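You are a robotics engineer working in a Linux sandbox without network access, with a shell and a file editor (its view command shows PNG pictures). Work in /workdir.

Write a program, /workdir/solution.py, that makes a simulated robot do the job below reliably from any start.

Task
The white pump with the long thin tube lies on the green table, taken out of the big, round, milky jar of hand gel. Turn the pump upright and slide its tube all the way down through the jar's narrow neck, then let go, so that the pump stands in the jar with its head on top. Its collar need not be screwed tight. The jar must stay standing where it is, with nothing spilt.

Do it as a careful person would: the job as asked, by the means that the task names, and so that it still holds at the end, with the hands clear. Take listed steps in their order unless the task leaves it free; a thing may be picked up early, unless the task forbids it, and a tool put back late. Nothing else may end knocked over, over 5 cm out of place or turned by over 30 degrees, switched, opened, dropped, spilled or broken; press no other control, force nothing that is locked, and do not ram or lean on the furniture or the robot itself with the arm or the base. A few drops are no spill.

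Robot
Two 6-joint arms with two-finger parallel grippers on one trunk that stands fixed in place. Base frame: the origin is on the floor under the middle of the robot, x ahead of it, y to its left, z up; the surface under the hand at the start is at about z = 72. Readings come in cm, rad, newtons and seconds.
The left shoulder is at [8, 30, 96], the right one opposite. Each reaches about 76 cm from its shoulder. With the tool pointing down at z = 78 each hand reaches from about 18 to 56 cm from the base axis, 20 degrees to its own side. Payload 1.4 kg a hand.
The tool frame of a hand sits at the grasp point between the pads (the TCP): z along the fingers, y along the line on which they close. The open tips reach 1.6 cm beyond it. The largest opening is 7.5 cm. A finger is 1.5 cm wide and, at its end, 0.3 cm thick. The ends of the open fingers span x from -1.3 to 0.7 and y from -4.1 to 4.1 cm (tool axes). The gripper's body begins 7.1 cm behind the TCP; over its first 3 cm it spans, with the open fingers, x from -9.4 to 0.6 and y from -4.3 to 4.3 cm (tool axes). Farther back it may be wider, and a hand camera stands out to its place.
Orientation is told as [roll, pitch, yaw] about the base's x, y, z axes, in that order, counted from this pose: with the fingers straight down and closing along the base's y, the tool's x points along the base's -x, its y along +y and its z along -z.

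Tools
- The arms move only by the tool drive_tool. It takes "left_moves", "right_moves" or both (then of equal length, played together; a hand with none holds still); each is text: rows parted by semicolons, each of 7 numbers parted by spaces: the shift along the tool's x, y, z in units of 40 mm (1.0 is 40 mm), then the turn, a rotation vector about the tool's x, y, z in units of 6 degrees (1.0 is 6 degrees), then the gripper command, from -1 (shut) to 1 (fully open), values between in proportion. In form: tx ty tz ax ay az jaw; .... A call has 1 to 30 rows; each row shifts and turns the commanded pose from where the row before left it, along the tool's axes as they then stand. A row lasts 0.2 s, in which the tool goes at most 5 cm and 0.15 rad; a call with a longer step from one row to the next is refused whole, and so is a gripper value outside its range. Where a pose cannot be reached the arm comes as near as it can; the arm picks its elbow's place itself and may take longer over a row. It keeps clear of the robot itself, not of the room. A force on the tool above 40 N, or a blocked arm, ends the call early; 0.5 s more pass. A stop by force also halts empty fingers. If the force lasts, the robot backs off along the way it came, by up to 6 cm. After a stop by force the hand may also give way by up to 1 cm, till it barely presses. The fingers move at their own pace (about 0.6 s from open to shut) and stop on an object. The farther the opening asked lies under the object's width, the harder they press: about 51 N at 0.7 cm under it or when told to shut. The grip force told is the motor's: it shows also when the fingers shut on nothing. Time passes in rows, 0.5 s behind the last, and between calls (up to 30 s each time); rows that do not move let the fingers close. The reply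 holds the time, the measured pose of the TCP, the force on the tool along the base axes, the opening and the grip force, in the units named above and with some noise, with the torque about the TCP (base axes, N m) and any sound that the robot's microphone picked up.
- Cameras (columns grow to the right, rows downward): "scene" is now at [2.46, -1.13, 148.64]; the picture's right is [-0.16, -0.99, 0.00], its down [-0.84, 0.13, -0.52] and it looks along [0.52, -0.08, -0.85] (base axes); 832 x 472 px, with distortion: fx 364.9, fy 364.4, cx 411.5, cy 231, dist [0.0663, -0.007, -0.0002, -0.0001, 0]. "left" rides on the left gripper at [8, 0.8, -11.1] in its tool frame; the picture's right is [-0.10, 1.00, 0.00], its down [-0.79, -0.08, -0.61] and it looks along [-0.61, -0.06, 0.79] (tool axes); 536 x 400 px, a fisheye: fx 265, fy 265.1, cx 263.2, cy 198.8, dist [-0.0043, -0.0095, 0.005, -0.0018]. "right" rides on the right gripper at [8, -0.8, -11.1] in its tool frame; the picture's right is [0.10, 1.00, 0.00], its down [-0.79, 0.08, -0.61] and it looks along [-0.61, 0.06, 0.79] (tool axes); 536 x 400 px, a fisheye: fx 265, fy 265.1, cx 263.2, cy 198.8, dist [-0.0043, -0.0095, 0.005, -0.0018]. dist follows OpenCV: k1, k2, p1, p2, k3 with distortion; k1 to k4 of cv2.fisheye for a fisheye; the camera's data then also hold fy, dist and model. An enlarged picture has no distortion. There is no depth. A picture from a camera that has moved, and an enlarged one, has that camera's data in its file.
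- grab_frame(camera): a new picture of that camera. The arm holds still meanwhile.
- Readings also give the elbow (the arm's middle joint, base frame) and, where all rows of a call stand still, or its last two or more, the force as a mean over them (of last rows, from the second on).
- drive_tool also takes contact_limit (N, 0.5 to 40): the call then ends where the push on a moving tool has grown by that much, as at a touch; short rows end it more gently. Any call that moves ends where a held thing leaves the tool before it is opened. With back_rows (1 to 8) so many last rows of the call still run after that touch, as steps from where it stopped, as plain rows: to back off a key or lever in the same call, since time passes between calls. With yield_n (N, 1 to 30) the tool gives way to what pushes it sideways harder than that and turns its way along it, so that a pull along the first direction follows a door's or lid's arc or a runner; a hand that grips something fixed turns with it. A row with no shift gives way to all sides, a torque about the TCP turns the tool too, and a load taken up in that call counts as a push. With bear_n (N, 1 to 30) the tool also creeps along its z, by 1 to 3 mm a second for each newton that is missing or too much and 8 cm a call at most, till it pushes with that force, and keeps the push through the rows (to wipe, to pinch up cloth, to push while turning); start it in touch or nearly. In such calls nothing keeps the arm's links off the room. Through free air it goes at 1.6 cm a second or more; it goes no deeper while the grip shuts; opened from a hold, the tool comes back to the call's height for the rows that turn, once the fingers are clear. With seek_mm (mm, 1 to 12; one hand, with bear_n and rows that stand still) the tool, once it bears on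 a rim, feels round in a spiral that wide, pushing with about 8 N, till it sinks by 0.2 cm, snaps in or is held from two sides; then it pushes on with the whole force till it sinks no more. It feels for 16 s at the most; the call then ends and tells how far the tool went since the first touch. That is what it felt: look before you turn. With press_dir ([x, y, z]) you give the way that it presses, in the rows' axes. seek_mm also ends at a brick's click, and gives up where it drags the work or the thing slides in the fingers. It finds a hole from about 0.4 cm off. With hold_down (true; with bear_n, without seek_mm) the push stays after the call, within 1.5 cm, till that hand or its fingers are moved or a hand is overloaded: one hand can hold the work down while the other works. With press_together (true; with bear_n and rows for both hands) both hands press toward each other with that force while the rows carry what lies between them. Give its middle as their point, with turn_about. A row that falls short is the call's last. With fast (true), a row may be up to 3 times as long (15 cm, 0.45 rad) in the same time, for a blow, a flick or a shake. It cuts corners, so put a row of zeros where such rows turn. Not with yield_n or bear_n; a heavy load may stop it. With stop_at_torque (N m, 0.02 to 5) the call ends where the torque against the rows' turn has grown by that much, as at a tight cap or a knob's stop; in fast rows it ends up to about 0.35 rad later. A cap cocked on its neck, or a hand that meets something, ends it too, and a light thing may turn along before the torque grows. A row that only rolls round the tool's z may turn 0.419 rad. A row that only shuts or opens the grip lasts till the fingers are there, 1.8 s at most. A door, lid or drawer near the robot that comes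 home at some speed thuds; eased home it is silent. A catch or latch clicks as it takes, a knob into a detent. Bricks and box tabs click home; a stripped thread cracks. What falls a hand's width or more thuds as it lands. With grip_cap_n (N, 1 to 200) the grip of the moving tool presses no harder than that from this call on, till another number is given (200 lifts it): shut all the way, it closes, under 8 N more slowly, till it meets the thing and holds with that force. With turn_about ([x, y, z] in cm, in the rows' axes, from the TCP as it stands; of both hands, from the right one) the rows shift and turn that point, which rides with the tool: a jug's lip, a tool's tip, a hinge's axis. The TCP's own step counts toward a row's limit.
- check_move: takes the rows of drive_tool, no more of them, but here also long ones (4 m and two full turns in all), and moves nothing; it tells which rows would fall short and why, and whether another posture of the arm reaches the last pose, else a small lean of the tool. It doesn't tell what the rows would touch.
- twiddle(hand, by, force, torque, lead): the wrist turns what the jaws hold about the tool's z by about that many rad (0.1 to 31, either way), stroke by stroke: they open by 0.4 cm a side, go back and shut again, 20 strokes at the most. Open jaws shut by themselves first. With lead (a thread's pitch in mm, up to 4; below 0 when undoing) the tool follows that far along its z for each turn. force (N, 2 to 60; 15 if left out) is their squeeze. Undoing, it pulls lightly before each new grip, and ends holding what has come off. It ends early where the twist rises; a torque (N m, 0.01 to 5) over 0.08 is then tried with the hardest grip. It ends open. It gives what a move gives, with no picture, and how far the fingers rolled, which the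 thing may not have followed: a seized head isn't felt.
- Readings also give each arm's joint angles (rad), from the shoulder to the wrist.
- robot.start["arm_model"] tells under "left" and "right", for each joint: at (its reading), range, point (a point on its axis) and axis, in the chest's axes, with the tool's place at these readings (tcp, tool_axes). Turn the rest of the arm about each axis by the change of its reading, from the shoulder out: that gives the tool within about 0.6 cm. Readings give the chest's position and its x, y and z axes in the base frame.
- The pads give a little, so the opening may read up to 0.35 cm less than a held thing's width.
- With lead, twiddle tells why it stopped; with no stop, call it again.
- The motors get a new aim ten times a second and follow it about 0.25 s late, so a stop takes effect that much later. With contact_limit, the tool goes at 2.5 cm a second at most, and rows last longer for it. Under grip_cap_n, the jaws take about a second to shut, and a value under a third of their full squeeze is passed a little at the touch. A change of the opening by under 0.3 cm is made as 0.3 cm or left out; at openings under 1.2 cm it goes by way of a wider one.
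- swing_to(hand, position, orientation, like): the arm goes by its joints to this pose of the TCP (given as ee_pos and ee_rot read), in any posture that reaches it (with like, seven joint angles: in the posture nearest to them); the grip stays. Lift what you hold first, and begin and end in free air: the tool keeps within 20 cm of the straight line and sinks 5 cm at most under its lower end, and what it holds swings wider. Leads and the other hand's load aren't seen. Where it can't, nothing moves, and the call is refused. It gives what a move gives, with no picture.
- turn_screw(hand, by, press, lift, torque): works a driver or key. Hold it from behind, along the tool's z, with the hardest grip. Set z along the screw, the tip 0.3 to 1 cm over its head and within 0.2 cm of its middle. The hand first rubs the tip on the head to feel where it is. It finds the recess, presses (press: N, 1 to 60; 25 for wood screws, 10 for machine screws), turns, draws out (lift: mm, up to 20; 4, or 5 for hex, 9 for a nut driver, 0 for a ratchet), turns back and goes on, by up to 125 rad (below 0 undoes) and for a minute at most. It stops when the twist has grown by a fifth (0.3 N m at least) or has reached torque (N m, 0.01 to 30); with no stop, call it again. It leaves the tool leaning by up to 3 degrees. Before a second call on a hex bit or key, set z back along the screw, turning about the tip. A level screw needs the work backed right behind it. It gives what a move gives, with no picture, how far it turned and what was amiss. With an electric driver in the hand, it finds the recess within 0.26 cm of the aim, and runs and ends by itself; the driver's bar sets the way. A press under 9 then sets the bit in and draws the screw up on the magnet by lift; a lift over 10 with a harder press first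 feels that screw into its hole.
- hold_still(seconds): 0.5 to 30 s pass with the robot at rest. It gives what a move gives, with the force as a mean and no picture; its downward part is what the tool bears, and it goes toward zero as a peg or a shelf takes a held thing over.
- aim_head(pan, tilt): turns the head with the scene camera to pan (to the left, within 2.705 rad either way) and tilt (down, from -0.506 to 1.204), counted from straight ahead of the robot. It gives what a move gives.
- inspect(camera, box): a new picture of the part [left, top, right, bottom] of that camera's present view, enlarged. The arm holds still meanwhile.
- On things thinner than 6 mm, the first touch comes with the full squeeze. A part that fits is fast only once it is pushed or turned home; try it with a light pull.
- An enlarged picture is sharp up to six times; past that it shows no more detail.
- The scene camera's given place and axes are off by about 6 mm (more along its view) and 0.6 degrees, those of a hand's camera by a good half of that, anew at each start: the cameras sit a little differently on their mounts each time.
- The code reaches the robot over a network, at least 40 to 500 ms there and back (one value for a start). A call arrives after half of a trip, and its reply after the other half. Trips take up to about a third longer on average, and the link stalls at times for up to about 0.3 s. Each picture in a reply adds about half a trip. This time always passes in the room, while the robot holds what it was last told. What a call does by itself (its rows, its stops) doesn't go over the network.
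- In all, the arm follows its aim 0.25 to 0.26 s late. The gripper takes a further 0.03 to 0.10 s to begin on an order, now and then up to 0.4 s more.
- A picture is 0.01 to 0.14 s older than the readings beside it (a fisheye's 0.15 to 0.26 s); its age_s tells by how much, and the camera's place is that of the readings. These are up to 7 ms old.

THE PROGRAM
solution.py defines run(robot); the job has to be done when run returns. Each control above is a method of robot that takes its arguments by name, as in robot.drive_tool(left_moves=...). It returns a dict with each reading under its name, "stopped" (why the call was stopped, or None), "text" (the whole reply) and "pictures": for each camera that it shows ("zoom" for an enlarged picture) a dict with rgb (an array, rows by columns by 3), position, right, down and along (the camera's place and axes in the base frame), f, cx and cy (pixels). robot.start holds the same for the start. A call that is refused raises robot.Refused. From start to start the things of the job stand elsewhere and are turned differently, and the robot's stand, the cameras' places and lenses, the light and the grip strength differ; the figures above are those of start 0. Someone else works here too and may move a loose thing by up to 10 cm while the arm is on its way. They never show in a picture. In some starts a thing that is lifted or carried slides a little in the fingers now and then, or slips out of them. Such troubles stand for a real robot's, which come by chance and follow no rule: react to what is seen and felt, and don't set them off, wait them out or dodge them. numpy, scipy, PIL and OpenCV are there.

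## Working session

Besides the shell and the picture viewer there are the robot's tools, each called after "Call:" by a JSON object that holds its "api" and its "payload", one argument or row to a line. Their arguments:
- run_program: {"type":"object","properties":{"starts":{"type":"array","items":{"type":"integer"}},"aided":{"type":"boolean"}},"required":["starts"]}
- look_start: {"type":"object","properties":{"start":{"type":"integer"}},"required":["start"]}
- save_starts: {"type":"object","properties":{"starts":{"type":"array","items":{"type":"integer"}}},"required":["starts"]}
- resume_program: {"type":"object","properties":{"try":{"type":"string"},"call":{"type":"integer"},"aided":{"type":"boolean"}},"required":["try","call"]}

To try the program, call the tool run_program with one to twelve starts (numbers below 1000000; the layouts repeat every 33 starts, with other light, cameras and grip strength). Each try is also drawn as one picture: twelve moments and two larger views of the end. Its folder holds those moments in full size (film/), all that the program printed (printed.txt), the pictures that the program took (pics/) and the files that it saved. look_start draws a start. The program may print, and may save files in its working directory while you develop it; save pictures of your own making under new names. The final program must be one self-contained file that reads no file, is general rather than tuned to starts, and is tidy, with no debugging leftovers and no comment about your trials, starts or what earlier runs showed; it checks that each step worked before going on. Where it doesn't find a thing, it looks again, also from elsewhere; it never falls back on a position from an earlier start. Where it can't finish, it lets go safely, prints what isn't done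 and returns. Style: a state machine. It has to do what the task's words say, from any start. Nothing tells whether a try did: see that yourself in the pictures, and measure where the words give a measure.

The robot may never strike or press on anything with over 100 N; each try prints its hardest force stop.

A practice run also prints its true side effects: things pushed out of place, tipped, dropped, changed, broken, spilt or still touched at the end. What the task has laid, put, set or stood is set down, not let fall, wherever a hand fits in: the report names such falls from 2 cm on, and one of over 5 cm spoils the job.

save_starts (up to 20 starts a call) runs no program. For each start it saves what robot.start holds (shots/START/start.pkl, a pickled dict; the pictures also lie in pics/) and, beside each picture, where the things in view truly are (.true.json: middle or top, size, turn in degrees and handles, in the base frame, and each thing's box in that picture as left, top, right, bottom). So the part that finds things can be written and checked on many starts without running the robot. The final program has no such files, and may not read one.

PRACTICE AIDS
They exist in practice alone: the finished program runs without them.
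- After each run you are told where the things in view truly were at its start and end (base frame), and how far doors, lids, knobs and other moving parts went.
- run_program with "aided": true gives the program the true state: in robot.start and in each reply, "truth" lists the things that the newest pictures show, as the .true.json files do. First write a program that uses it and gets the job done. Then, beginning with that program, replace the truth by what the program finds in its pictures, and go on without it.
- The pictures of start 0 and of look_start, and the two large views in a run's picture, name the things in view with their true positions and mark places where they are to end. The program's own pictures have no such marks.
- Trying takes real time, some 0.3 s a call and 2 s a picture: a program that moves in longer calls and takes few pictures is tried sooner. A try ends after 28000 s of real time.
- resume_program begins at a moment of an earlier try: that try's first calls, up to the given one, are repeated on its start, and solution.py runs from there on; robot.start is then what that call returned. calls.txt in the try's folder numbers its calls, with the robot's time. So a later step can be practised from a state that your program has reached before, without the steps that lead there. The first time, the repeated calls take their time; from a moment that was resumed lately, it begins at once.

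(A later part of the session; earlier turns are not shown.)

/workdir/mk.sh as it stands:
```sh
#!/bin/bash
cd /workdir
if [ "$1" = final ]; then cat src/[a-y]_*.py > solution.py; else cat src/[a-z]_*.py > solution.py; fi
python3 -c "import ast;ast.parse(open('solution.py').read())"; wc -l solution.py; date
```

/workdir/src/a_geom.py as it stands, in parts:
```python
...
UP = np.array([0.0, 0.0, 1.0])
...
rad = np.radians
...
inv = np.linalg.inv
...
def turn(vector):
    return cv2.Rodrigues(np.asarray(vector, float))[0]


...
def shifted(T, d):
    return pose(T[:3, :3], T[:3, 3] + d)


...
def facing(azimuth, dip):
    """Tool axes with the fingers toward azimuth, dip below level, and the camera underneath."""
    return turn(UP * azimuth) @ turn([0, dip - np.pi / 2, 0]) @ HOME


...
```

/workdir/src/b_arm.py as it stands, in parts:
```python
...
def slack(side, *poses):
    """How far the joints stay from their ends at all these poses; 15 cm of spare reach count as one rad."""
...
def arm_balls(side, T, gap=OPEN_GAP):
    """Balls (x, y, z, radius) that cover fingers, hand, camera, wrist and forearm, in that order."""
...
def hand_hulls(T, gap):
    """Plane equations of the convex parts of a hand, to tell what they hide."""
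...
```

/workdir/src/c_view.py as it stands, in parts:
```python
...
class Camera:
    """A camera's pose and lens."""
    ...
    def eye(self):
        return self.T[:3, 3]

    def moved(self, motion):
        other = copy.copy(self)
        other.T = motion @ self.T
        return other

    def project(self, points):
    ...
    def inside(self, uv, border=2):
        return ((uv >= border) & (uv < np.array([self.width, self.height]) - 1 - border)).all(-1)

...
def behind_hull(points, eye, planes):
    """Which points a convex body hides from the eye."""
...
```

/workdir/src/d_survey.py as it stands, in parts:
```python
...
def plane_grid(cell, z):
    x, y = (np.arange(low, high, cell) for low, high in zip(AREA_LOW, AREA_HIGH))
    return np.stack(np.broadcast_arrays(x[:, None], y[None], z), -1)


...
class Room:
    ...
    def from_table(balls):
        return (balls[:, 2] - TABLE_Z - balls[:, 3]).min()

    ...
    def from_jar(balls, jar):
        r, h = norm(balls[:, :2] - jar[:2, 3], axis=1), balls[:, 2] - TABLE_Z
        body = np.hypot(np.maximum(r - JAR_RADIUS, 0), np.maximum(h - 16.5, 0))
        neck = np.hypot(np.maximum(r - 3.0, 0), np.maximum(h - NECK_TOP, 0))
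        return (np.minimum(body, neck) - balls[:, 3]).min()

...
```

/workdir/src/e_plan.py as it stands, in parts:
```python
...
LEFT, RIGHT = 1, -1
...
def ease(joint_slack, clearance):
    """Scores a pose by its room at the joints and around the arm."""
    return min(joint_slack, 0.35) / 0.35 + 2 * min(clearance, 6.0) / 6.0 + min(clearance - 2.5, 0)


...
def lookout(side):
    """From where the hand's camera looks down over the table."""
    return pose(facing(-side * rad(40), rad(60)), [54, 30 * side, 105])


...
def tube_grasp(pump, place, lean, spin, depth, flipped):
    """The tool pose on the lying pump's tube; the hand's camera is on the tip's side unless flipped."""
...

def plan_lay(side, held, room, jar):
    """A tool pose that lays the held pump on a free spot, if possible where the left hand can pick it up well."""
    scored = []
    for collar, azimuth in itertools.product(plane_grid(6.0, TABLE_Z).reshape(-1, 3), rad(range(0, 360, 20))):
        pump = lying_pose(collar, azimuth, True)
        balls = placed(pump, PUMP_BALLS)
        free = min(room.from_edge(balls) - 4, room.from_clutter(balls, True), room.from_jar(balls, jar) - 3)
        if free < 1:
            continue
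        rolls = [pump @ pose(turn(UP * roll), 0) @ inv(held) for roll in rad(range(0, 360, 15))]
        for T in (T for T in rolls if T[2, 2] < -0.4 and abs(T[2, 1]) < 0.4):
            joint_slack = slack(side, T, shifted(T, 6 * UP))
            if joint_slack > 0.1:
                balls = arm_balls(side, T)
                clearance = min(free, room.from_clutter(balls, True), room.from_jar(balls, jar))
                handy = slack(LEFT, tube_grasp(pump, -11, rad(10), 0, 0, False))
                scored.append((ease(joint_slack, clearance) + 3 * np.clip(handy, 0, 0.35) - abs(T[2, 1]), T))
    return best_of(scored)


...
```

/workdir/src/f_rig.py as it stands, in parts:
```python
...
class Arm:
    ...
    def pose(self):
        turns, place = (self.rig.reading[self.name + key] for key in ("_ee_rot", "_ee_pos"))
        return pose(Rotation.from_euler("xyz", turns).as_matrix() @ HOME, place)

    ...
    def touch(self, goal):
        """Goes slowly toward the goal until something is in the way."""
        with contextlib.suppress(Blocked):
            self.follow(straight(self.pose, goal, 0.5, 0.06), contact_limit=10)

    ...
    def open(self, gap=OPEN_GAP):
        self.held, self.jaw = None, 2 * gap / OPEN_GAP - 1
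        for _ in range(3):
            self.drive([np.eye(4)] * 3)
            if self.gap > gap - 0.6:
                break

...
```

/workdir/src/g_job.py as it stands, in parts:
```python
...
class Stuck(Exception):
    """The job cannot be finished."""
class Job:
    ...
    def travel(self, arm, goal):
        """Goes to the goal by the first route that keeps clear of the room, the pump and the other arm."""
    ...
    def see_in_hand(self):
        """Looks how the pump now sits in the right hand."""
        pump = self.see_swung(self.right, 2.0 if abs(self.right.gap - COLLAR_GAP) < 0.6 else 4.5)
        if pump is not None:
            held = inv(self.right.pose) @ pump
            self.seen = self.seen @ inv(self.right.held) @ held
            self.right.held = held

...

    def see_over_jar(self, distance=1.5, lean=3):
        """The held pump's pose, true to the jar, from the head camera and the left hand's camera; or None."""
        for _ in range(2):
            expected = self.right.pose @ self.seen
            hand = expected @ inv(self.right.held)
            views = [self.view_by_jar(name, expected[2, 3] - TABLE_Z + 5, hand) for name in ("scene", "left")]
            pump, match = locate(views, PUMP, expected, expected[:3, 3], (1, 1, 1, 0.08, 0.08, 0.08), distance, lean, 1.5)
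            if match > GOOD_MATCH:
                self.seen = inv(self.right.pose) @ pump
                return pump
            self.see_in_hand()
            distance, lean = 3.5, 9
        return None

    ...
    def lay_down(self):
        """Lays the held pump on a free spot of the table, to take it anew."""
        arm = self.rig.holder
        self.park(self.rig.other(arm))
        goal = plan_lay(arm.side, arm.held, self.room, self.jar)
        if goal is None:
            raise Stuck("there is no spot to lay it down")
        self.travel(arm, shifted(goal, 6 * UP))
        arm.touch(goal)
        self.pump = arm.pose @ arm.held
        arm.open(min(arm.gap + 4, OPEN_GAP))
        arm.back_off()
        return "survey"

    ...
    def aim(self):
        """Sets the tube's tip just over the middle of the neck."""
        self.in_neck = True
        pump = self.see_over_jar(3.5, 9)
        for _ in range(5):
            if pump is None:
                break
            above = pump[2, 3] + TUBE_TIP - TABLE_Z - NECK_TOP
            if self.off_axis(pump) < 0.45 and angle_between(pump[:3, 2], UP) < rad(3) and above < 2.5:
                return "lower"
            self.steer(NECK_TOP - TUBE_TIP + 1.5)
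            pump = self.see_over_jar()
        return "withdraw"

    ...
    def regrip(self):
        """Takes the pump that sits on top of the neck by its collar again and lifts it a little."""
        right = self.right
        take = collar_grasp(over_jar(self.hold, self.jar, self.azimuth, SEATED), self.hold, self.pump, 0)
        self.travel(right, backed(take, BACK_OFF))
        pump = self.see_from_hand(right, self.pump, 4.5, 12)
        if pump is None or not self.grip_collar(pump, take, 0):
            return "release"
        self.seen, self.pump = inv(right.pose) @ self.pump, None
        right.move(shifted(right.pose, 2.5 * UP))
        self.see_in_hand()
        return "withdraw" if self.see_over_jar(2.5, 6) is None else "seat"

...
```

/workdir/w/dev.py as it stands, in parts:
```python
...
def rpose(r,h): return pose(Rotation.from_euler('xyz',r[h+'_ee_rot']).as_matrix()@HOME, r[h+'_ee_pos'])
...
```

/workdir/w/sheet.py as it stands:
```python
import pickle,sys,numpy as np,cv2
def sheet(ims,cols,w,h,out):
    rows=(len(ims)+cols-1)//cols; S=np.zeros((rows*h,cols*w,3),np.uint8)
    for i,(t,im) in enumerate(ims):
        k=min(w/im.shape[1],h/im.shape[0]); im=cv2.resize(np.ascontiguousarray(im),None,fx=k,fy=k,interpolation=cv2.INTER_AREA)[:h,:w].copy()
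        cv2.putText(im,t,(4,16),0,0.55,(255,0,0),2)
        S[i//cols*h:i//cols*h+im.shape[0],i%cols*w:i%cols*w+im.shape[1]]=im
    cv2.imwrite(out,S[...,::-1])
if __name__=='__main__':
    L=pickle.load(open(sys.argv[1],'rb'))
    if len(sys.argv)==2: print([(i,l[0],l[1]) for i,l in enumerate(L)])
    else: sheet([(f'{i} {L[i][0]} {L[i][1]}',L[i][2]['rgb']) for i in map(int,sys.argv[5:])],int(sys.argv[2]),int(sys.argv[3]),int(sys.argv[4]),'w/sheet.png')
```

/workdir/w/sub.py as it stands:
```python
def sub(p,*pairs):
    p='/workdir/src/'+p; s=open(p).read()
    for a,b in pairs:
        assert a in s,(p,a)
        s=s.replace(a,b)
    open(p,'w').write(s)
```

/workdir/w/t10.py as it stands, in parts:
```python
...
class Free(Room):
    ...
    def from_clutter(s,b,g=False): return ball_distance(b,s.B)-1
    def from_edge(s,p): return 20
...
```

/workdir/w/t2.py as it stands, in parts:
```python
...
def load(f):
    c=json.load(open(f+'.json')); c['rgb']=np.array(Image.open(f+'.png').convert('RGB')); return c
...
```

```bash
cd /workdir && cat > w/e1.py <<'E'
exec(open('/workdir/w/sub.py').read())
sub('e_plan.py',
('''def plan_lay(side, held, room, jar):
    """A tool pose that lays the held pump on a free spot, if possible where the left hand can pick it up well."""
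    scored = []
''','''def plan_lay(side, held, room, jar):
    """Tool poses over and at a free spot to lay the held pump on, if possible handy for the left hand.

    A pump that has swung far between the pads is swung back by the table as it comes down.
    """
    swing = np.arctan2(held[2, 2], abs(held[0, 2]))
    excess = swing - np.clip(swing, rad(-25), rad(35))
    held = pose(turn([0, np.sign(held[0, 2]) * excess, 0]), 0) @ held
    scored = []
'''),
('''room.from_edge(balls) - 4,''','''room.from_edge(balls) - 6,'''),
('''            joint_slack = slack(side, T, shifted(T, 6 * UP))
            if joint_slack > 0.1:
                balls = arm_balls(side, T)
                clearance = min(free, room.from_clutter(balls, True), room.from_jar(balls, jar))
                handy = slack(LEFT, tube_grasp(pump, -11, rad(10), 0, 0, False))
                scored.append((ease(joint_slack, clearance) + 3 * np.clip(handy, 0, 0.35) - abs(T[2, 1]), T))
''','''            over = shifted(T, (6 + 15 * np.sin(abs(excess))) * UP)
            joint_slack = slack(side, T, over)
            if joint_slack > 0.1:
                balls = arm_balls(side, T)
                clearance = min(free, room.from_clutter(balls, True), room.from_jar(balls, jar),
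                                room.from_table(balls[8:]) + 2)
                handy = np.clip(slack(LEFT, tube_grasp(pump, -11, rad(10), 0, 0, False)), 0, 0.35)
                scored.append((ease(joint_slack, clearance) + 3 * handy - abs(T[2, 1]), (over, T)))
'''))
sub('g_job.py',
('''        goal = plan_lay(arm.side, arm.held, self.room, self.jar)
        if goal is None:
            raise Stuck("there is no spot to lay it down")
        self.travel(arm, shifted(goal, 6 * UP))
        arm.touch(goal)
''','''        plan = plan_lay(arm.side, arm.held, self.room, self.jar)
        if plan is None:
            raise Stuck("there is no spot to lay it down")
        self.travel(arm, plan[0])
        arm.touch(plan[1])
'''),
('''    def see_over_jar(self, distance=1.5, lean=3):
        """The held pump's pose, true to the jar, from the head camera and the left hand's camera; or None."""
        for _ in range(2):
''','''    def see_over_jar(self, widely=False):
        """The held pump's pose, true to the jar, from the head camera and the left hand's camera; or None.

        A narrow search stays close to the last sight, as the hand may hide the pump from one of them.
        """
        for wide in (widely, True):
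            spread, distance, lean = ((1, 1, 1, 0.08, 0.08, 0.08), 3.5, 9) if wide else ((0.2,) * 3 + (0.03,) * 3, 1.5, 3)
'''),
('''expected[:3, 3], (1, 1, 1, 0.08, 0.08, 0.08), distance, lean, 1.5)''','''expected[:3, 3], spread, distance, lean, 1.5)'''),
('''            self.see_in_hand()
            distance, lean = 3.5, 9
''','''            self.see_in_hand()
'''),
('self.see_over_jar(3.5, 9)','self.see_over_jar(widely=True)'),
('self.see_over_jar(2.5, 6)','self.see_over_jar(widely=True)'))
E
python3 w/e1.py; cat > w/t12.py <<'E'
exec(open('/workdir/w/dev.py').read())
r=pickle.load(open('/workdir/shots/0/start.pkl','rb'))
mount=Camera(r['pictures']['left']).moved(inv(rpose(r,'left')))
for x,y,z,az,dip in [(54,30,105,40,60),(50,30,104,40,60),(50,26,102,40,60),(48,28,104,35,55),(52,28,108,35,50),(50,30,102,35,65)]:
    T=pose(facing(-rad(az),rad(dip)),[x,y,z]); c=mount.moved(T)
    g=plane_grid(4.,72).reshape(-1,3); g=g[(g[:,0]>30)&(g[:,0]<75)&(abs(g[:,1])<35)]
    hid=np.any([behind_hull(g,c.eye,h) for h in hand_hulls(T,7.5)],0)
    print(x,y,z,az,dip,'slack %.2f'%slack(1,T),c.eye,c.T[:3,2],(c.inside(c.project(g))&~hid).mean(),arm_balls(1,T)[:,2].min())
E
python3 w/t12.py
```

```text
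54 30 105 40 60 slack 0.02 [ 44.97  38.76 110.49] [ 0.67 -0.64 -0.38] 0.839572192513369 104.5437822173509
50 30 104 40 60 slack 0.26 [ 40.97  38.76 109.49] [ 0.67 -0.64 -0.38] 0.8716577540106952 103.5437822173509
50 26 102 40 60 slack 0.37 [ 40.97  34.76 107.49] [ 0.67 -0.64 -0.38] 0.839572192513369 101.5437822173509
48 28 104 35 55 slack 0.51 [ 37.89  36.18 108.38] [ 0.75 -0.59 -0.3 ] 0.8181818181818182 103.59866649990302
52 28 108 35 50 slack 0.25 [ 41.62  36.37 111.23] [ 0.76 -0.61 -0.22] 0.6844919786096256 107.65660517272268
50 30 102 35 65 slack 0.27 [ 40.68  37.63 108.56] [ 0.69 -0.56 -0.46] 0.893048128342246 101.49237002759655
```

```bash
cd /workdir && cat > w/t12.py <<'E'
exec(open('/workdir/w/dev.py').read())
r=pickle.load(open('/workdir/shots/0/start.pkl','rb'))
mount=Camera(r['pictures']['left']).moved(inv(rpose(r,'left')))
g=plane_grid(4.,72).reshape(-1,3); g=g[(g[:,0]>32)&(g[:,0]<75)&(abs(g[:,1])<32)]
out=[]
for x,y,z,az,dip in itertools.product((42,46,50,54),(18,24,30),(104,108),(20,35,50,65),(55,65,75,85)):
    T=pose(facing(-rad(az),rad(dip)),[x,y,z]); c=mount.moved(T)
    if slack(1,T)<0.2: continue
    hid=np.any([behind_hull(g,c.eye,h) for h in hand_hulls(T,7.5)],0)
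    out.append(((c.inside(c.project(g),10)&~hid).mean().round(2),x,y,z,az,dip,'slack %.2f'%slack(1,T),c.eye.round(0).tolist()))
for o in sorted(out,key=lambda o:-o[0]-0.01*o[7][0])[:14]: print(o)
E
python3 w/t12.py
```

```text
(np.float64(0.95), 42, 30, 104, 50, 65, 'slack 0.22', [35.0, 40.0, 111.0])
(np.float64(0.93), 46, 30, 104, 35, 65, 'slack 0.28', [37.0, 38.0, 111.0])
(np.float64(0.9), 46, 24, 104, 50, 65, 'slack 0.23', [39.0, 34.0, 111.0])
(np.float64(0.87), 50, 30, 104, 50, 55, 'slack 0.28', [42.0, 41.0, 108.0])
(np.float64(0.93), 42, 24, 104, 50, 65, 'slack 0.28', [35.0, 34.0, 111.0])
(np.float64(0.9), 46, 30, 104, 50, 55, 'slack 0.34', [38.0, 41.0, 108.0])
(np.float64(0.93), 42, 30, 104, 50, 55, 'slack 0.36', [34.0, 41.0, 108.0])
(np.float64(0.92), 46, 30, 104, 20, 65, 'slack 0.35', [35.0, 35.0, 111.0])
(np.float64(0.95), 42, 30, 104, 20, 65, 'slack 0.39', [31.0, 35.0, 111.0])
(np.float64(0.93), 42, 30, 104, 35, 65, 'slack 0.32', [33.0, 38.0, 111.0])
(np.float64(0.87), 50, 30, 104, 20, 65, 'slack 0.23', [39.0, 35.0, 111.0])
(np.float64(0.94), 42, 30, 108, 20, 65, 'slack 0.21', [31.0, 35.0, 115.0])
(np.float64(0.88), 46, 24, 104, 35, 65, 'slack 0.32', [37.0, 32.0, 111.0])
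(np.float64(0.93), 42, 24, 104, 20, 65, 'slack 0.41', [31.0, 29.0, 111.0])
```

```bash
cd /workdir && python3 - <<'E'
exec(open('/workdir/w/sub.py').read())
sub('e_plan.py',('pose(facing(-side * rad(40), rad(60)), [54, 30 * side, 105])','pose(facing(-side * rad(35), rad(65)), [46, 30 * side, 104])'))
E
./mk.sh
```

```text
1553 solution.py
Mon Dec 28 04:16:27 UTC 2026
```

Call:
{"api": "run_program", "payload": {
  "starts": [15,20,30,10,18,29,8,19],
  "aided": true
}}

```text
start 15: the program ran to its end; ended at 133 s after 96 calls; force stops 0; side effects: none; picture: runs/018_start15/film.png
truly, at the start (base frame, cm): pump collar middle [63.2, 8.8, 75.9], turned 73.0 degrees; hand gel pump jar middle [69.8, -14.2, 81.8], turned -104.0 degrees; measuring jug middle [43.8, -36.8, 79.2], turned -105.0 degrees; spray bottle trigger middle [34.4, -17.4, 94.5], turned to -0.0 degrees (shut 0.0, open 20.0); spray bottle middle [31.8, -14.8, 85.5], turned 135.0 degrees; sixth empty oval bottle press disc middle [46.0, -55.9, 88.2], turned to 0.0 degrees (shut 0.0, open 22.0); white cap middle [46.0, -55.9, 86.8], turned 65.0 degrees; funnel middle [24.0, -46.7, 76.4], turned 165.0 degrees; empty oval bottle middle [46.0, -55.9, 79.7], turned 65.0 degrees; white cap middle [38.9, -62.9, 86.8], turned 58.0 degrees; fourth empty oval bottle press disc middle [52.0, -61.9, 88.2], turned to 0.0 degrees (shut 0.0, open 22.0); white cap middle [52.0, -61.9, 86.8], turned 51.0 degrees; empty oval bottle middle [38.9, -62.9, 79.7], turned 58.0 degrees; empty oval bottle middle [52.0, -61.9, 79.7], turned 51.0 degrees; kitchen scale middle [70.0, -47.4, 72.9], turned 45.0 degrees; hand gel spout middle [73.1, 18.7, 72.8], turned to -0.0 degrees (shut -180.0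, open 180.0)
truly, at the end (base frame, cm): pump collar middle [69.6, -14.3, 82.9], turned -57.0 degrees; hand gel pump jar middle [69.6, -14.3, 81.8], turned -104.0 degrees; sixth empty oval bottle press disc middle [46.0, -55.9, 88.2], turned to 0.0 degrees (shut 0.0, open 22.0); white cap middle [46.0, -55.9, 86.8], turned 65.0 degrees; fifth empty oval bottle press disc middle [38.9, -62.9, 88.2], turned to -0.0 degrees (shut 0.0, open 22.0); white cap middle [38.9, -62.9, 86.8], turned 58.0 degrees; fourth empty oval bottle press disc middle [52.0, -61.9, 88.2], turned to 0.0 degrees (shut 0.0, open 22.0); measuring jug middle [43.8, -36.8, 79.2], turned -105.0 degrees; white cap middle [52.0, -61.9, 86.8], turned 51.0 degrees; hand gel spout middle [65.7, -16.9, 96.4], turned to 1.0 degrees (shut -180.0, open 180.0); third empty oval bottle press disc middle [44.9, -68.9, 88.2], turned to 0.0 degrees (shut 0.0, open 22.0); empty oval bottle middle [46.0, -55.9, 79.7], turned 65.0 degrees; white cap middle [44.9, -68.9, 86.8], turned 44.0 degrees; second empty oval bottle press disc middle [58.0, -67.9, 88.2], turned to -0.0 degrees (shut 0.0, open 22.0); hand gel pump middle [69.6, -14.3, 96.2], slid to -0.0 (shut 0.0, open 2.5); empty oval bottle middle [38.9, -62.9, 79.7], turned 58.0 degrees
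truly, parts that move: spray bottle trigger turns from 0 (shut) to 20 (open) degrees: -0 at the start, -0 to -0 on the way, -0 at the end; sixth empty oval bottle press disc turns from 0 (shut) to 22 (open) degrees: 0 at the start, 0 to 0 on the way, 0 at the end; fourth empty oval bottle press disc turns from 0 (shut) to 22 (open) degrees: 0 at the start, 0 to 0 on the way, 0 at the end; hand gel spout turns from -180 (shut) to 180 (open) degrees: -0 at the start, -0 to 1.4 on the way, 1 at the end; second empty oval bottle press disc turns from 0 (shut) to 22 (open) degrees: -0 at the start, -0 to -0 on the way, -0 at the end; fifth empty oval bottle press disc turns from 0 (shut) to 22 (open) degrees: -0 at the start, -0 to -0 on the way, -0 at the end; third empty oval bottle press disc turns from 0 (shut) to 22 (open) degrees: 0 at the start, 0 to 0 on the way, 0 at the end; hand gel pump slides from 0 (shut) to 25 (open) mm: -0 at the start, -0 to 0.1 on the way, -0 at the end
Done: the pump stands in the jar.
survey pick offer take offer take hover aim lower seat release check

start 20: the program ran to its end; ended at 111 s after 88 calls; force stops 0; side effects: none; picture: runs/018_start20/film.png
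truly, at the start (base frame, cm): pump collar middle [59.9, 11.7, 75.9], turned 76.0 degrees; hand gel pump jar middle [71.3, -11.3, 81.8], turned -31.0 degrees; measuring jug middle [40.3, -33.2, 79.2], turned -105.0 degrees; sixth empty oval bottle press disc middle [42.4, -52.3, 88.2], turned to 0.0 degrees (shut 0.0, open 22.0); white cap middle [42.4, -52.3, 86.8], turned 65.0 degrees; spray bottle middle [28.3, -11.3, 85.5], turned 135.0 degrees; empty oval bottle middle [42.4, -52.3, 79.7], turned 65.0 degrees; funnel middle [20.5, -43.1, 76.4], turned 165.0 degrees; fourth empty oval bottle press disc middle [48.4, -58.3, 88.2], turned to 0.0 degrees (shut 0.0, open 22.0); white cap middle [48.4, -58.3, 86.8], turned 51.0 degrees; empty oval bottle middle [35.4, -59.4, 79.7], turned 58.0 degrees; empty oval bottle middle [48.4, -58.3, 79.7], turned 51.0 degrees; kitchen scale middle [66.5, -43.8, 72.9], turned 45.0 degrees; hand gel spout middle [69.2, 22.2, 72.8], turned to -0.0 degrees (shut -180.0, open 180.0); empty oval bottle middle [41.4, -65.4, 79.7], turned 44.0 degrees; hand gel pump middle [71.3, 18.1, 73.7], slid to -0.0 (shut 0.0, open 2.5)
truly, at the end (base frame, cm): pump collar middle [70.9, -11.4, 82.9], turned 127.0 degrees; hand gel pump jar middle [70.9, -11.4, 81.8], turned -33.0 degrees; sixth empty oval bottle press disc middle [42.4, -52.3, 88.2], turned to 0.0 degrees (shut 0.0, open 22.0); white cap middle [42.4, -52.3, 86.8], turned 65.0 degrees; fifth empty oval bottle press disc middle [35.4, -59.4, 88.2], turned to -0.0 degrees (shut 0.0, open 22.0); fourth empty oval bottle press disc middle [48.4, -58.3, 88.2], turned to 0.0 degrees (shut 0.0, open 22.0); white cap middle [35.4, -59.4, 86.8], turned 58.0 degrees; white cap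 middle [48.4, -58.3, 86.8], turned 51.0 degrees; third empty oval bottle press disc middle [41.4, -65.4, 88.2], turned to 0.0 degrees (shut 0.0, open 22.0); white cap middle [41.4, -65.4, 86.8], turned 44.0 degrees; measuring jug middle [40.3, -33.2, 79.2], turned -105.0 degrees; empty oval bottle middle [42.4, -52.3, 79.7], turned 65.0 degrees; second empty oval bottle press disc middle [54.4, -64.3, 88.2], turned to -0.0 degrees (shut 0.0, open 22.0); white cap middle [54.4, -64.3, 86.8], turned 37.0 degrees
truly, parts that move: sixth empty oval bottle press disc turns from 0 (shut) to 22 (open) degrees: 0 at the start, 0 to 0 on the way, 0 at the end; fourth empty oval bottle press disc turns from 0 (shut) to 22 (open) degrees: 0 at the start, 0 to 0 on the way, 0 at the end; hand gel spout turns from -180 (shut) to 180 (open) degrees: -0 at the start, -0.1 to -0 on the way, -0.1 at the end; hand gel pump slides from 0 (shut) to 25 (open) mm: -0 at the start, -0 to -0 on the way, -0 at the end; second empty oval bottle press disc turns from 0 (shut) to 22 (open) degrees: -0 at the start, -0 to -0 on the way, -0 at the end; fifth empty oval bottle press disc turns from 0 (shut) to 22 (open) degrees: -0 at the start, -0 to -0 on the way, -0 at the end; third empty oval bottle press disc turns from 0 (shut) to 22 (open) degrees: 0 at the start, 0 to 0 on the way, 0 at the end; kitchen scale tare button slides from 0 (shut) to 2 (open) mm: -0 at the start, -0 to -0 on the way, -0 at the end
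Done: the pump stands in the jar.
survey pick offer take hover aim lower seat release check

start 30: the program ran to its end; ended at 133 s after 85 calls; force stops 0; side effects: none; picture: runs/018_start30/film.png
truly, at the start (base frame, cm): pump collar middle [63.2, 8.8, 75.9], turned 73.0 degrees; hand gel pump jar middle [69.9, -19.9, 81.8], turned -132.0 degrees; measuring jug middle [43.8, -36.8, 79.2], turned -105.0 degrees; spray bottle trigger middle [34.4, -17.4, 94.5], turned to -0.0 degrees (shut 0.0, open 20.0); spray bottle middle [31.8, -14.8, 85.5], turned 135.0 degrees; sixth empty oval bottle press disc middle [46.0, -55.9, 88.2], turned to 0.0 degrees (shut 0.0, open 22.0); funnel middle [24.0, -46.7, 76.4], turned 165.0 degrees; white cap middle [46.0, -55.9, 86.8], turned 65.0 degrees; empty oval bottle middle [46.0, -55.9, 79.7], turned 65.0 degrees; fourth empty oval bottle press disc middle [52.0, -61.9, 88.2], turned to 0.0 degrees (shut 0.0, open 22.0); white cap middle [52.0, -61.9, 86.8], turned 51.0 degrees; empty oval bottle middle [38.9, -62.9, 79.7], turned 58.0 degrees; empty oval bottle middle [52.0, -61.9, 79.7], turned 51.0 degrees; kitchen scale middle [70.0, -47.4, 72.9], turned 45.0 degrees; hand gel spout middle [73.1, 18.7, 72.8], turned to -0.0 degrees (shut -180.0, open 180.0); empty oval bottle middle [44.9, -68.9, 79.7], turned 44.0 degrees
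truly, at the end (base frame, cm): pump collar middle [69.6, -20.1, 82.9], turned 154.0 degrees; hand gel pump jar middle [69.6, -20.1, 81.8], turned -130.0 degrees; sixth empty oval bottle press disc middle [46.0, -55.9, 88.2], turned to 0.0 degrees (shut 0.0, open 22.0); white cap middle [46.0, -55.9, 86.8], turned 65.0 degrees; fifth empty oval bottle press disc middle [38.9, -62.9, 88.2], turned to -0.0 degrees (shut 0.0, open 22.0); white cap middle [38.9, -62.9, 86.8], turned 58.0 degrees; fourth empty oval bottle press disc middle [52.0, -61.9, 88.2], turned to 0.0 degrees (shut 0.0, open 22.0); white cap middle [52.0, -61.9, 86.8], turned 51.0 degrees; measuring jug middle [43.8, -36.8, 79.2], turned -105.0 degrees; third empty oval bottle press disc middle [44.9, -68.9, 88.2], turned to 0.0 degrees (shut 0.0, open 22.0); hand gel pump middle [69.6, -20.1, 96.2], slid to -0.0 (shut 0.0, open 2.5); white cap middle [44.9, -68.9, 86.8], turned 44.0 degrees; empty oval bottle middle [46.0, -55.9, 79.7], turned 65.0 degrees
truly, parts that move: spray bottle trigger turns from 0 (shut) to 20 (open) degrees: -0 at the start, -0 to -0 on the way, -0 at the end; sixth empty oval bottle press disc turns from 0 (shut) to 22 (open) degrees: 0 at the start, 0 to 0 on the way, 0 at the end; fourth empty oval bottle press disc turns from 0 (shut) to 22 (open) degrees: 0 at the start, 0 to 0 on the way, 0 at the end; hand gel spout turns from -180 (shut) to 180 (open) degrees: -0 at the start, -0 to -0 on the way, 0 at the end; second empty oval bottle press disc turns from 0 (shut) to 22 (open) degrees: -0 at the start, -0 to -0 on the way, -0 at the end; fifth empty oval bottle press disc turns from 0 (shut) to 22 (open) degrees: -0 at the start, -0 to -0 on the way, -0 at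 the end; third empty oval bottle press disc turns from 0 (shut) to 22 (open) degrees: 0 at the start, 0 to 0 on the way, 0 at the end; hand gel pump slides from 0 (shut) to 25 (open) mm: -0 at the start, -0 to -0 on the way, -0 at the end
Done: the pump stands in the jar.
survey pick offer take hover aim lower seat release check

start 10: the program ran to its end; ended at 150 s after 94 calls; force stops 1, the hardest at 40 N; side effects: none; picture: runs/018_start10/film.png
truly, at the start (base frame, cm): pump collar middle [59.9, 11.8, 75.9], turned 76.0 degrees; hand gel pump jar middle [68.2, -8.6, 81.8], turned 136.0 degrees; measuring jug middle [40.3, -33.2, 79.2], turned -105.0 degrees; sixth empty oval bottle press disc middle [42.4, -52.3, 88.2], turned to 0.0 degrees (shut 0.0, open 22.0); white cap middle [42.4, -52.3, 86.8], turned 65.0 degrees; spray bottle middle [28.3, -11.3, 85.5], turned 135.0 degrees; empty oval bottle middle [42.4, -52.3, 79.7], turned 65.0 degrees; funnel middle [20.5, -43.1, 76.4], turned 165.0 degrees; fourth empty oval bottle press disc middle [48.4, -58.3, 88.2], turned to 0.0 degrees (shut 0.0, open 22.0); white cap middle [48.4, -58.3, 86.8], turned 51.0 degrees; empty oval bottle middle [48.4, -58.3, 79.7], turned 51.0 degrees; empty oval bottle middle [35.4, -59.4, 79.7], turned 58.0 degrees; kitchen scale middle [66.5, -43.8, 72.9], turned 45.0 degrees; hand gel spout middle [69.2, 22.1, 72.8], turned to -0.0 degrees (shut -180.0, open 180.0); empty oval bottle middle [41.4, -65.4, 79.7], turned 44.0 degrees; hand gel pump middle [71.4, 18.1, 73.7], slid to -0.0 (shut 0.0, open 2.5)
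truly, at the end (base frame, cm): pump collar middle [67.9, -8.6, 82.9], turned -66.0 degrees; hand gel pump jar middle [67.9, -8.6, 81.8], turned 135.0 degrees; sixth empty oval bottle press disc middle [42.4, -52.3, 88.2], turned to 0.0 degrees (shut 0.0, open 22.0); white cap middle [42.4, -52.3, 86.8], turned 65.0 degrees; fifth empty oval bottle press disc middle [35.4, -59.4, 88.2], turned to -0.0 degrees (shut 0.0, open 22.0); fourth empty oval bottle press disc middle [48.4, -58.3, 88.2], turned to 0.0 degrees (shut 0.0, open 22.0); white cap middle [35.4, -59.4, 86.8], turned 58.0 degrees; white cap middle [48.4, -58.3, 86.8], turned 51.0 degrees; third empty oval bottle press disc middle [41.4, -65.4, 88.2], turned to 0.0 degrees (shut 0.0, open 22.0); white cap middle [41.4, -65.4, 86.8], turned 44.0 degrees; measuring jug middle [40.3, -33.2, 79.2], turned -105.0 degrees; empty oval bottle middle [42.4, -52.3, 79.7], turned 65.0 degrees; second empty oval bottle press disc middle [54.4, -64.3, 88.2], turned to -0.0 degrees (shut 0.0, open 22.0); white cap middle [54.4, -64.3, 86.8], turned 37.0 degrees; empty oval bottle middle [35.4, -59.4, 79.7], turned 58.0 degrees; first empty oval bottle press disc middle [47.4, -71.4, 88.2], turned to -0.0 degrees (shut 0.0, open 22.0)
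truly, parts that move: sixth empty oval bottle press disc turns from 0 (shut) to 22 (open) degrees: 0 at the start, 0 to 0 on the way, 0 at the end; fourth empty oval bottle press disc turns from 0 (shut) to 22 (open) degrees: 0 at the start, 0 to 0 on the way, 0 at the end; hand gel spout turns from -180 (shut) to 180 (open) degrees: -0 at the start, -0 to 0.4 on the way, 0.4 at the end; hand gel pump slides from 0 (shut) to 25 (open) mm: -0 at the start, -0 to -0 on the way, -0 at the end; second empty oval bottle press disc turns from 0 (shut) to 22 (open) degrees: -0 at the start, -0 to -0 on the way, -0 at the end; fifth empty oval bottle press disc turns from 0 (shut) to 22 (open) degrees: -0 at the start, -0 to -0 on the way, -0 at the end; third empty oval bottle press disc turns from 0 (shut) to 22 (open) degrees: 0 at the start, 0 to 0 on the way, 0 at the end; first empty oval bottle press disc turns from 0 (shut) to 22 (open) degrees: -0 at the start, -0 to -0 on the way, -0 at the end
Done: the pump stands in the jar.
survey pick offer take offer take hover aim lower seat release check

start 18: the program ran to its end; ended at 150 s after 96 calls; force stops 0; side effects: none; picture: runs/018_start18/film.png
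truly, at the start (base frame, cm): pump collar middle [49.6, 15.6, 75.9], turned 123.0 degrees; hand gel pump jar middle [63.7, -10.4, 81.8], turned 91.0 degrees; spray bottle trigger middle [46.7, -23.0, 94.5], turned to -0.0 degrees (shut 0.0, open 20.0); spray bottle middle [43.0, -23.0, 85.5], turned -180.0 degrees; hand gel spout middle [48.3, 29.5, 72.8], turned to -0.0 degrees (shut -180.0, open 180.0); measuring jug middle [67.0, -30.0, 79.2], turned -60.0 degrees; hand gel pump middle [52.8, 28.3, 73.7], slid to -0.0 (shut 0.0, open 2.5); blue ink pad middle [59.2, 25.0, 72.6], turned 179.0 degrees; funnel middle [60.0, -51.0, 76.4], turned -150.0 degrees; white cap middle [82.0, -42.0, 86.8], turned 110.0 degrees; empty oval bottle middle [82.0, -42.0, 79.7], turned 110.0 degrees; rubber stamp middle [72.0, 23.0, 75.9], turned 90.0 degrees; fifth empty oval bottle press disc middle [82.0, -52.0, 88.2], turned to -0.0 degrees (shut 0.0, open 22.0); white cap middle [82.0, -52.0, 86.8], turned 103.0 degrees; sponge middle [75.0, 39.0, 73.6]; empty oval bottle middle [82.0, -52.0, 79.7], turned 103.0 degrees
truly, at the end (base frame, cm): pump collar middle [64.0, -10.4, 82.9], turned 75.0 degrees; hand gel pump jar middle [64.0, -10.4, 81.8], turned 89.0 degrees; spray bottle trigger middle [46.7, -23.0, 94.5], turned to -0.0 degrees (shut 0.0, open 20.0); spray bottle middle [43.0, -23.0, 85.5], turned -180.0 degrees
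truly, parts that move: spray bottle trigger turns from 0 (shut) to 20 (open) degrees: -0 at the start, -0 to -0 on the way, -0 at the end; hand gel spout turns from -180 (shut) to 180 (open) degrees: -0 at the start, -0.1 to -0 on the way, -0.1 at the end; hand gel pump slides from 0 (shut) to 25 (open) mm: -0 at the start, -0 to -0 on the way, -0 at the end; fifth empty oval bottle press disc turns from 0 (shut) to 22 (open) degrees: -0 at the start, -0 to -0 on the way, -0 at the end; fourth empty oval bottle press disc turns from 0 (shut) to 22 (open) degrees: 0 at the start, 0 to 0 on the way, 0 at the end; sixth empty oval bottle press disc turns from 0 (shut) to 22 (open) degrees: 0 at the start, 0 to 0 on the way, 0 at the end
Done: the pump stands in the jar.
survey pick offer take offer take hover aim lower seat release check

start 29: the program ran to its end; ended at 157 s after 113 calls; force stops 0; side effects: none; picture: runs/018_start29/film.png
truly, at the start (base frame, cm): pump collar middle [67.2, 11.4, 75.9], turned 78.0 degrees; hand gel pump jar middle [52.7, -4.7, 81.8], turned -142.0 degrees; measuring jug middle [47.4, -33.2, 79.2], turned -105.0 degrees; spray bottle trigger middle [37.9, -13.9, 94.5], turned to -0.0 degrees (shut 0.0, open 20.0); spray bottle middle [35.4, -11.3, 85.5], turned 135.0 degrees; funnel middle [27.6, -43.1, 76.4], turned 165.0 degrees; sixth empty oval bottle press disc middle [49.5, -52.3, 88.2], turned to 0.0 degrees (shut 0.0, open 22.0); white cap middle [49.5, -52.3, 86.8], turned 65.0 degrees; empty oval bottle middle [49.5, -52.3, 79.7], turned 65.0 degrees; white cap middle [42.4, -59.4, 86.8], turned 58.0 degrees; empty oval bottle middle [42.4, -59.4, 79.7], turned 58.0 degrees; fourth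 empty oval bottle press disc middle [55.5, -58.3, 88.2], turned to 0.0 degrees (shut 0.0, open 22.0); white cap middle [55.5, -58.3, 86.8], turned 51.0 degrees; empty oval bottle middle [55.5, -58.3, 79.7], turned 51.0 degrees; white cap middle [48.4, -65.4, 86.8], turned 44.0 degrees; empty oval bottle middle [48.4, -65.4, 79.7], turned 44.0 degrees
truly, at the end (base frame, cm): pump collar middle [52.2, -5.2, 82.9], turned 151.0 degrees; hand gel pump jar middle [52.2, -5.2, 81.8], turned -144.0 degrees; sixth empty oval bottle press disc middle [49.5, -52.3, 88.2], turned to 0.0 degrees (shut 0.0, open 22.0); white cap middle [49.5, -52.3, 86.8], turned 65.0 degrees; spray bottle trigger middle [37.9, -13.9, 94.5], turned to -0.0 degrees (shut 0.0, open 20.0); fifth empty oval bottle press disc middle [42.4, -59.4, 88.2], turned to -0.0 degrees (shut 0.0, open 22.0); white cap middle [42.4, -59.4, 86.8], turned 58.0 degrees; fourth empty oval bottle press disc middle [55.5, -58.3, 88.2], turned to 0.0 degrees (shut 0.0, open 22.0); white cap middle [55.5, -58.3, 86.8], turned 51.0 degrees; third empty oval bottle press disc middle [48.4, -65.4, 88.2], turned to 0.0 degrees (shut 0.0, open 22.0); white cap middle [48.4, -65.4, 86.8], turned 44.0 degrees; measuring jug middle [47.4, -33.2, 79.2], turned -105.0 degrees; empty oval bottle middle [49.5, -52.3, 79.7], turned 65.0 degrees; hand gel pump middle [52.2, -5.2, 96.2], slid to -0.0 (shut 0.0, open 2.5); empty oval bottle middle [42.4, -59.4, 79.7], turned 58.0 degrees
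truly, parts that move: spray bottle trigger turns from 0 (shut) to 20 (open) degrees: -0 at the start, -0 to -0 on the way, -0 at the end; sixth empty oval bottle press disc turns from 0 (shut) to 22 (open) degrees: 0 at the start, 0 to 0 on the way, 0 at the end; fourth empty oval bottle press disc turns from 0 (shut) to 22 (open) degrees: 0 at the start, 0 to 0 on the way, 0 at the end; second empty oval bottle press disc turns from 0 (shut) to 22 (open) degrees: -0 at the start, -0 to -0 on the way, -0 at the end; fifth empty oval bottle press disc turns from 0 (shut) to 22 (open) degrees: -0 at the start, -0 to -0 on the way, -0 at the end; third empty oval bottle press disc turns from 0 (shut) to 22 (open) degrees: 0 at the start, 0 to 0 on the way, 0 at the end; hand gel spout turns from -180 (shut) to 180 (open) degrees: -0 at the start, -0 to -0 on the way, -0 at the end; hand gel pump slides from 0 (shut) to 25 (open) mm: -0 at the start, -0 to -0 on the way, -0 at the end
Done: the pump stands in the jar.
survey pick offer take hover aim lower seat seat release check

start 8: the program ran to its end; ended at 211 s after 130 calls; force stops 0; side effects: gel jar tipped; spilled 991 ml or g; gel jar was pushed out of place; spray was pushed out of place; jug was pushed out of place; something was spilt; picture: runs/018_start8/film.png
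truly, at the start (base frame, cm): pump collar middle [67.6, 11.5, 75.9], turned 78.0 degrees; hand gel pump jar middle [56.1, -8.6, 81.8], turned -169.0 degrees; measuring jug middle [47.4, -33.2, 79.2], turned -105.0 degrees; spray bottle trigger middle [37.9, -13.9, 94.5], turned to -0.0 degrees (shut 0.0, open 20.0); spray bottle middle [35.4, -11.3, 85.5], turned 135.0 degrees; funnel middle [27.6, -43.1, 76.4], turned 165.0 degrees; sixth empty oval bottle press disc middle [49.5, -52.3, 88.2], turned to 0.0 degrees (shut 0.0, open 22.0); white cap middle [49.5, -52.3, 86.8], turned 65.0 degrees; empty oval bottle middle [49.5, -52.3, 79.7], turned 65.0 degrees; fifth empty oval bottle press disc middle [42.4, -59.4, 88.2], turned to -0.0 degrees (shut 0.0, open 22.0); white cap middle [42.4, -59.4, 86.8], turned 58.0 degrees; empty oval bottle middle [42.4, -59.4, 79.7], turned 58.0 degrees; fourth empty oval bottle press disc middle [55.5, -58.3, 88.2], turned to 0.0 degrees (shut 0.0, open 22.0); white cap middle [55.5, -58.3, 86.8], turned 51.0 degrees; empty oval bottle middle [55.5, -58.3, 79.7], turned 51.0 degrees; third empty oval bottle press disc middle [48.4, -65.4, 88.2], turned to 0.0 degrees (shut 0.0, open 22.0)
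truly, at the end (base frame, cm): pump collar middle [25.3, -21.4, 75.9], turned -144.0 degrees; hand gel pump jar middle [40.9, -26.6, 78.3], turned 69.0 degrees; sixth empty oval bottle press disc middle [49.5, -52.3, 88.2], turned to 0.0 degrees (shut 0.0, open 22.0); white cap middle [49.5, -52.3, 86.8], turned 65.0 degrees; fifth empty oval bottle press disc middle [42.4, -59.4, 88.2], turned to -0.0 degrees (shut 0.0, open 22.0); spray bottle trigger middle [28.6, -14.1, 94.5], turned to -0.0 degrees (shut 0.0, open 20.0); white cap middle [42.4, -59.4, 86.8], turned 58.0 degrees; fourth empty oval bottle press disc middle [55.5, -58.3, 88.2], turned to 0.0 degrees (shut 0.0, open 22.0); white cap middle [55.5, -58.3, 86.8], turned 51.0 degrees; third empty oval bottle press disc middle [48.4, -65.4, 88.2], turned to 0.0 degrees (shut 0.0, open 22.0); white cap middle [48.4, -65.4, 86.8], turned 44.0 degrees; empty oval bottle middle [49.5, -52.3, 79.7], turned 65.0 degrees; empty oval bottle middle [42.4, -59.4, 79.7], turned 58.0 degrees; second empty oval bottle press disc middle [61.5, -64.3, 88.2], turned to -0.0 degrees (shut 0.0, open 22.0)
truly, parts that move: spray bottle trigger turns from 0 (shut) to 20 (open) degrees: -0 at the start, -0 to -0 on the way, -0 at the end; sixth empty oval bottle press disc turns from 0 (shut) to 22 (open) degrees: 0 at the start, 0 to 0 on the way, 0 at the end; fifth empty oval bottle press disc turns from 0 (shut) to 22 (open) degrees: -0 at the start, -0 to -0 on the way, -0 at the end; fourth empty oval bottle press disc turns from 0 (shut) to 22 (open) degrees: 0 at the start, 0 to 0 on the way, 0 at the end; third empty oval bottle press disc turns from 0 (shut) to 22 (open) degrees: 0 at the start, 0 to 0 on the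 way, 0 at the end; second empty oval bottle press disc turns from 0 (shut) to 22 (open) degrees: -0 at the start, -0 to -0 on the way, -0 at the end; hand gel pump slides from 0 (shut) to 25 (open) mm: -0 at the start, -0 to 4.8 on the way, -0 at the end; hand gel spout turns from -180 (shut) to 180 (open) degrees: -0 at the start, -0.5 to 0.2 on the way, -0.1 at the end
Trouble in the step 'withdraw': stopped in row 6 (right hand): the arm was blocked; the commanded pose is now the measured one
Trouble in the step 'recover': stopped in row 9 (right hand): the arm was blocked; the commanded pose is now the measured one
Trouble in the step 'recover': stopped in row 9 (right hand): the arm was blocked; the commanded pose is now the measured one
Trouble in the step 'recover': stopped in row 9 (right hand): the arm was blocked; the commanded pose is now the measured one
Trouble in the step 'recover': stopped in row 8 (right hand): the arm was blocked; the commanded pose is now the measured one
Trouble in the step 'recover': stopped in row 9 (right hand): the arm was blocked; the commanded pose is now the measured one
Trouble in the step 'survey': stopped in row 9 (right hand): the arm was blocked; the commanded pose is now the measured one
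Trouble in the step 'survey': stopped in row 3 (right hand): the arm was blocked; the commanded pose is now the measured one
Trouble in the step 'survey': stopped in row 3 (right hand): the arm was blocked; the commanded pose is now the measured one
Not done: the pump is not known to stand in the jar, as the jar was not found.
survey pick offer take hover aim lower seat withdraw recover recover recover recover recover recover survey recover survey recover survey recover survey

start 19: the program ran to its end; ended at 18 s after 10 calls; force stops 0; side effects: none; picture: runs/018_start19/film.png
truly, at the start (base frame, cm): pump collar middle [63.9, 8.2, 75.9], turned 77.0 degrees; hand gel pump jar middle [49.1, -2.8, 81.8], turned 116.0 degrees; measuring jug middle [43.8, -36.8, 79.2], turned -105.0 degrees; spray bottle trigger middle [34.4, -17.4, 94.5], turned to -0.0 degrees (shut 0.0, open 20.0); spray bottle middle [31.8, -14.8, 85.5], turned 135.0 degrees; sixth empty oval bottle press disc middle [46.0, -55.9, 88.2], turned to 0.0 degrees (shut 0.0, open 22.0); white cap middle [46.0, -55.9, 86.8], turned 65.0 degrees; funnel middle [24.0, -46.7, 76.4], turned 165.0 degrees; empty oval bottle middle [46.0, -55.9, 79.7], turned 65.0 degrees; fourth empty oval bottle press disc middle [52.0, -61.9, 88.2], turned to 0.0 degrees (shut 0.0, open 22.0); white cap middle [52.0, -61.9, 86.8], turned 51.0 degrees; empty oval bottle middle [38.9, -62.9, 79.7], turned 58.0 degrees; empty oval bottle middle [52.0, -61.9, 79.7], turned 51.0 degrees; kitchen scale middle [70.0, -47.4, 72.9], turned 45.0 degrees; hand gel spout middle [72.9, 18.8, 72.8], turned to -0.0 degrees (shut -180.0, open 180.0); empty oval bottle middle [44.9, -68.9, 79.7],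 turned 44.0 degrees
truly, at the end (base frame, cm): pump collar middle [63.9, 8.2, 75.9], turned 77.0 degrees; hand gel pump jar middle [49.1, -2.8, 81.8], turned 116.0 degrees; sixth empty oval bottle press disc middle [46.0, -55.9, 88.2], turned to 0.0 degrees (shut 0.0, open 22.0); white cap middle [46.0, -55.9, 86.8], turned 65.0 degrees; fifth empty oval bottle press disc middle [38.9, -62.9, 88.2], turned to -0.0 degrees (shut 0.0, open 22.0); white cap middle [38.9, -62.9, 86.8], turned 58.0 degrees; fourth empty oval bottle press disc middle [52.0, -61.9, 88.2], turned to 0.0 degrees (shut 0.0, open 22.0); white cap middle [52.0, -61.9, 86.8], turned 51.0 degrees; measuring jug middle [43.8, -36.8, 79.2], turned -105.0 degrees; third empty oval bottle press disc middle [44.9, -68.9, 88.2], turned to 0.0 degrees (shut 0.0, open 22.0); empty oval bottle middle [46.0, -55.9, 79.7], turned 65.0 degrees; white cap middle [44.9, -68.9, 86.8], turned 44.0 degrees
truly, parts that move: spray bottle trigger turns from 0 (shut) to 20 (open) degrees: -0 at the start, -0 to -0 on the way, -0 at the end; sixth empty oval bottle press disc turns from 0 (shut) to 22 (open) degrees: 0 at the start, 0 to 0 on the way, 0 at the end; fourth empty oval bottle press disc turns from 0 (shut) to 22 (open) degrees: 0 at the start, 0 to 0 on the way, 0 at the end; hand gel spout turns from -180 (shut) to 180 (open) degrees: -0 at the start, -0 to -0 on the way, -0 at the end; second empty oval bottle press disc turns from 0 (shut) to 22 (open) degrees: -0 at the start, -0 to -0 on the way, -0 at the end; fifth empty oval bottle press disc turns from 0 (shut) to 22 (open) degrees: -0 at the start, -0 to -0 on the way, -0 at the end; third empty oval bottle press disc turns from 0 (shut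) to 22 (open) degrees: 0 at the start, 0 to 0 on the way, 0 at the end
Not done: the pump is not known to stand in the jar, as no hand can get at the pump.
survey pick
```

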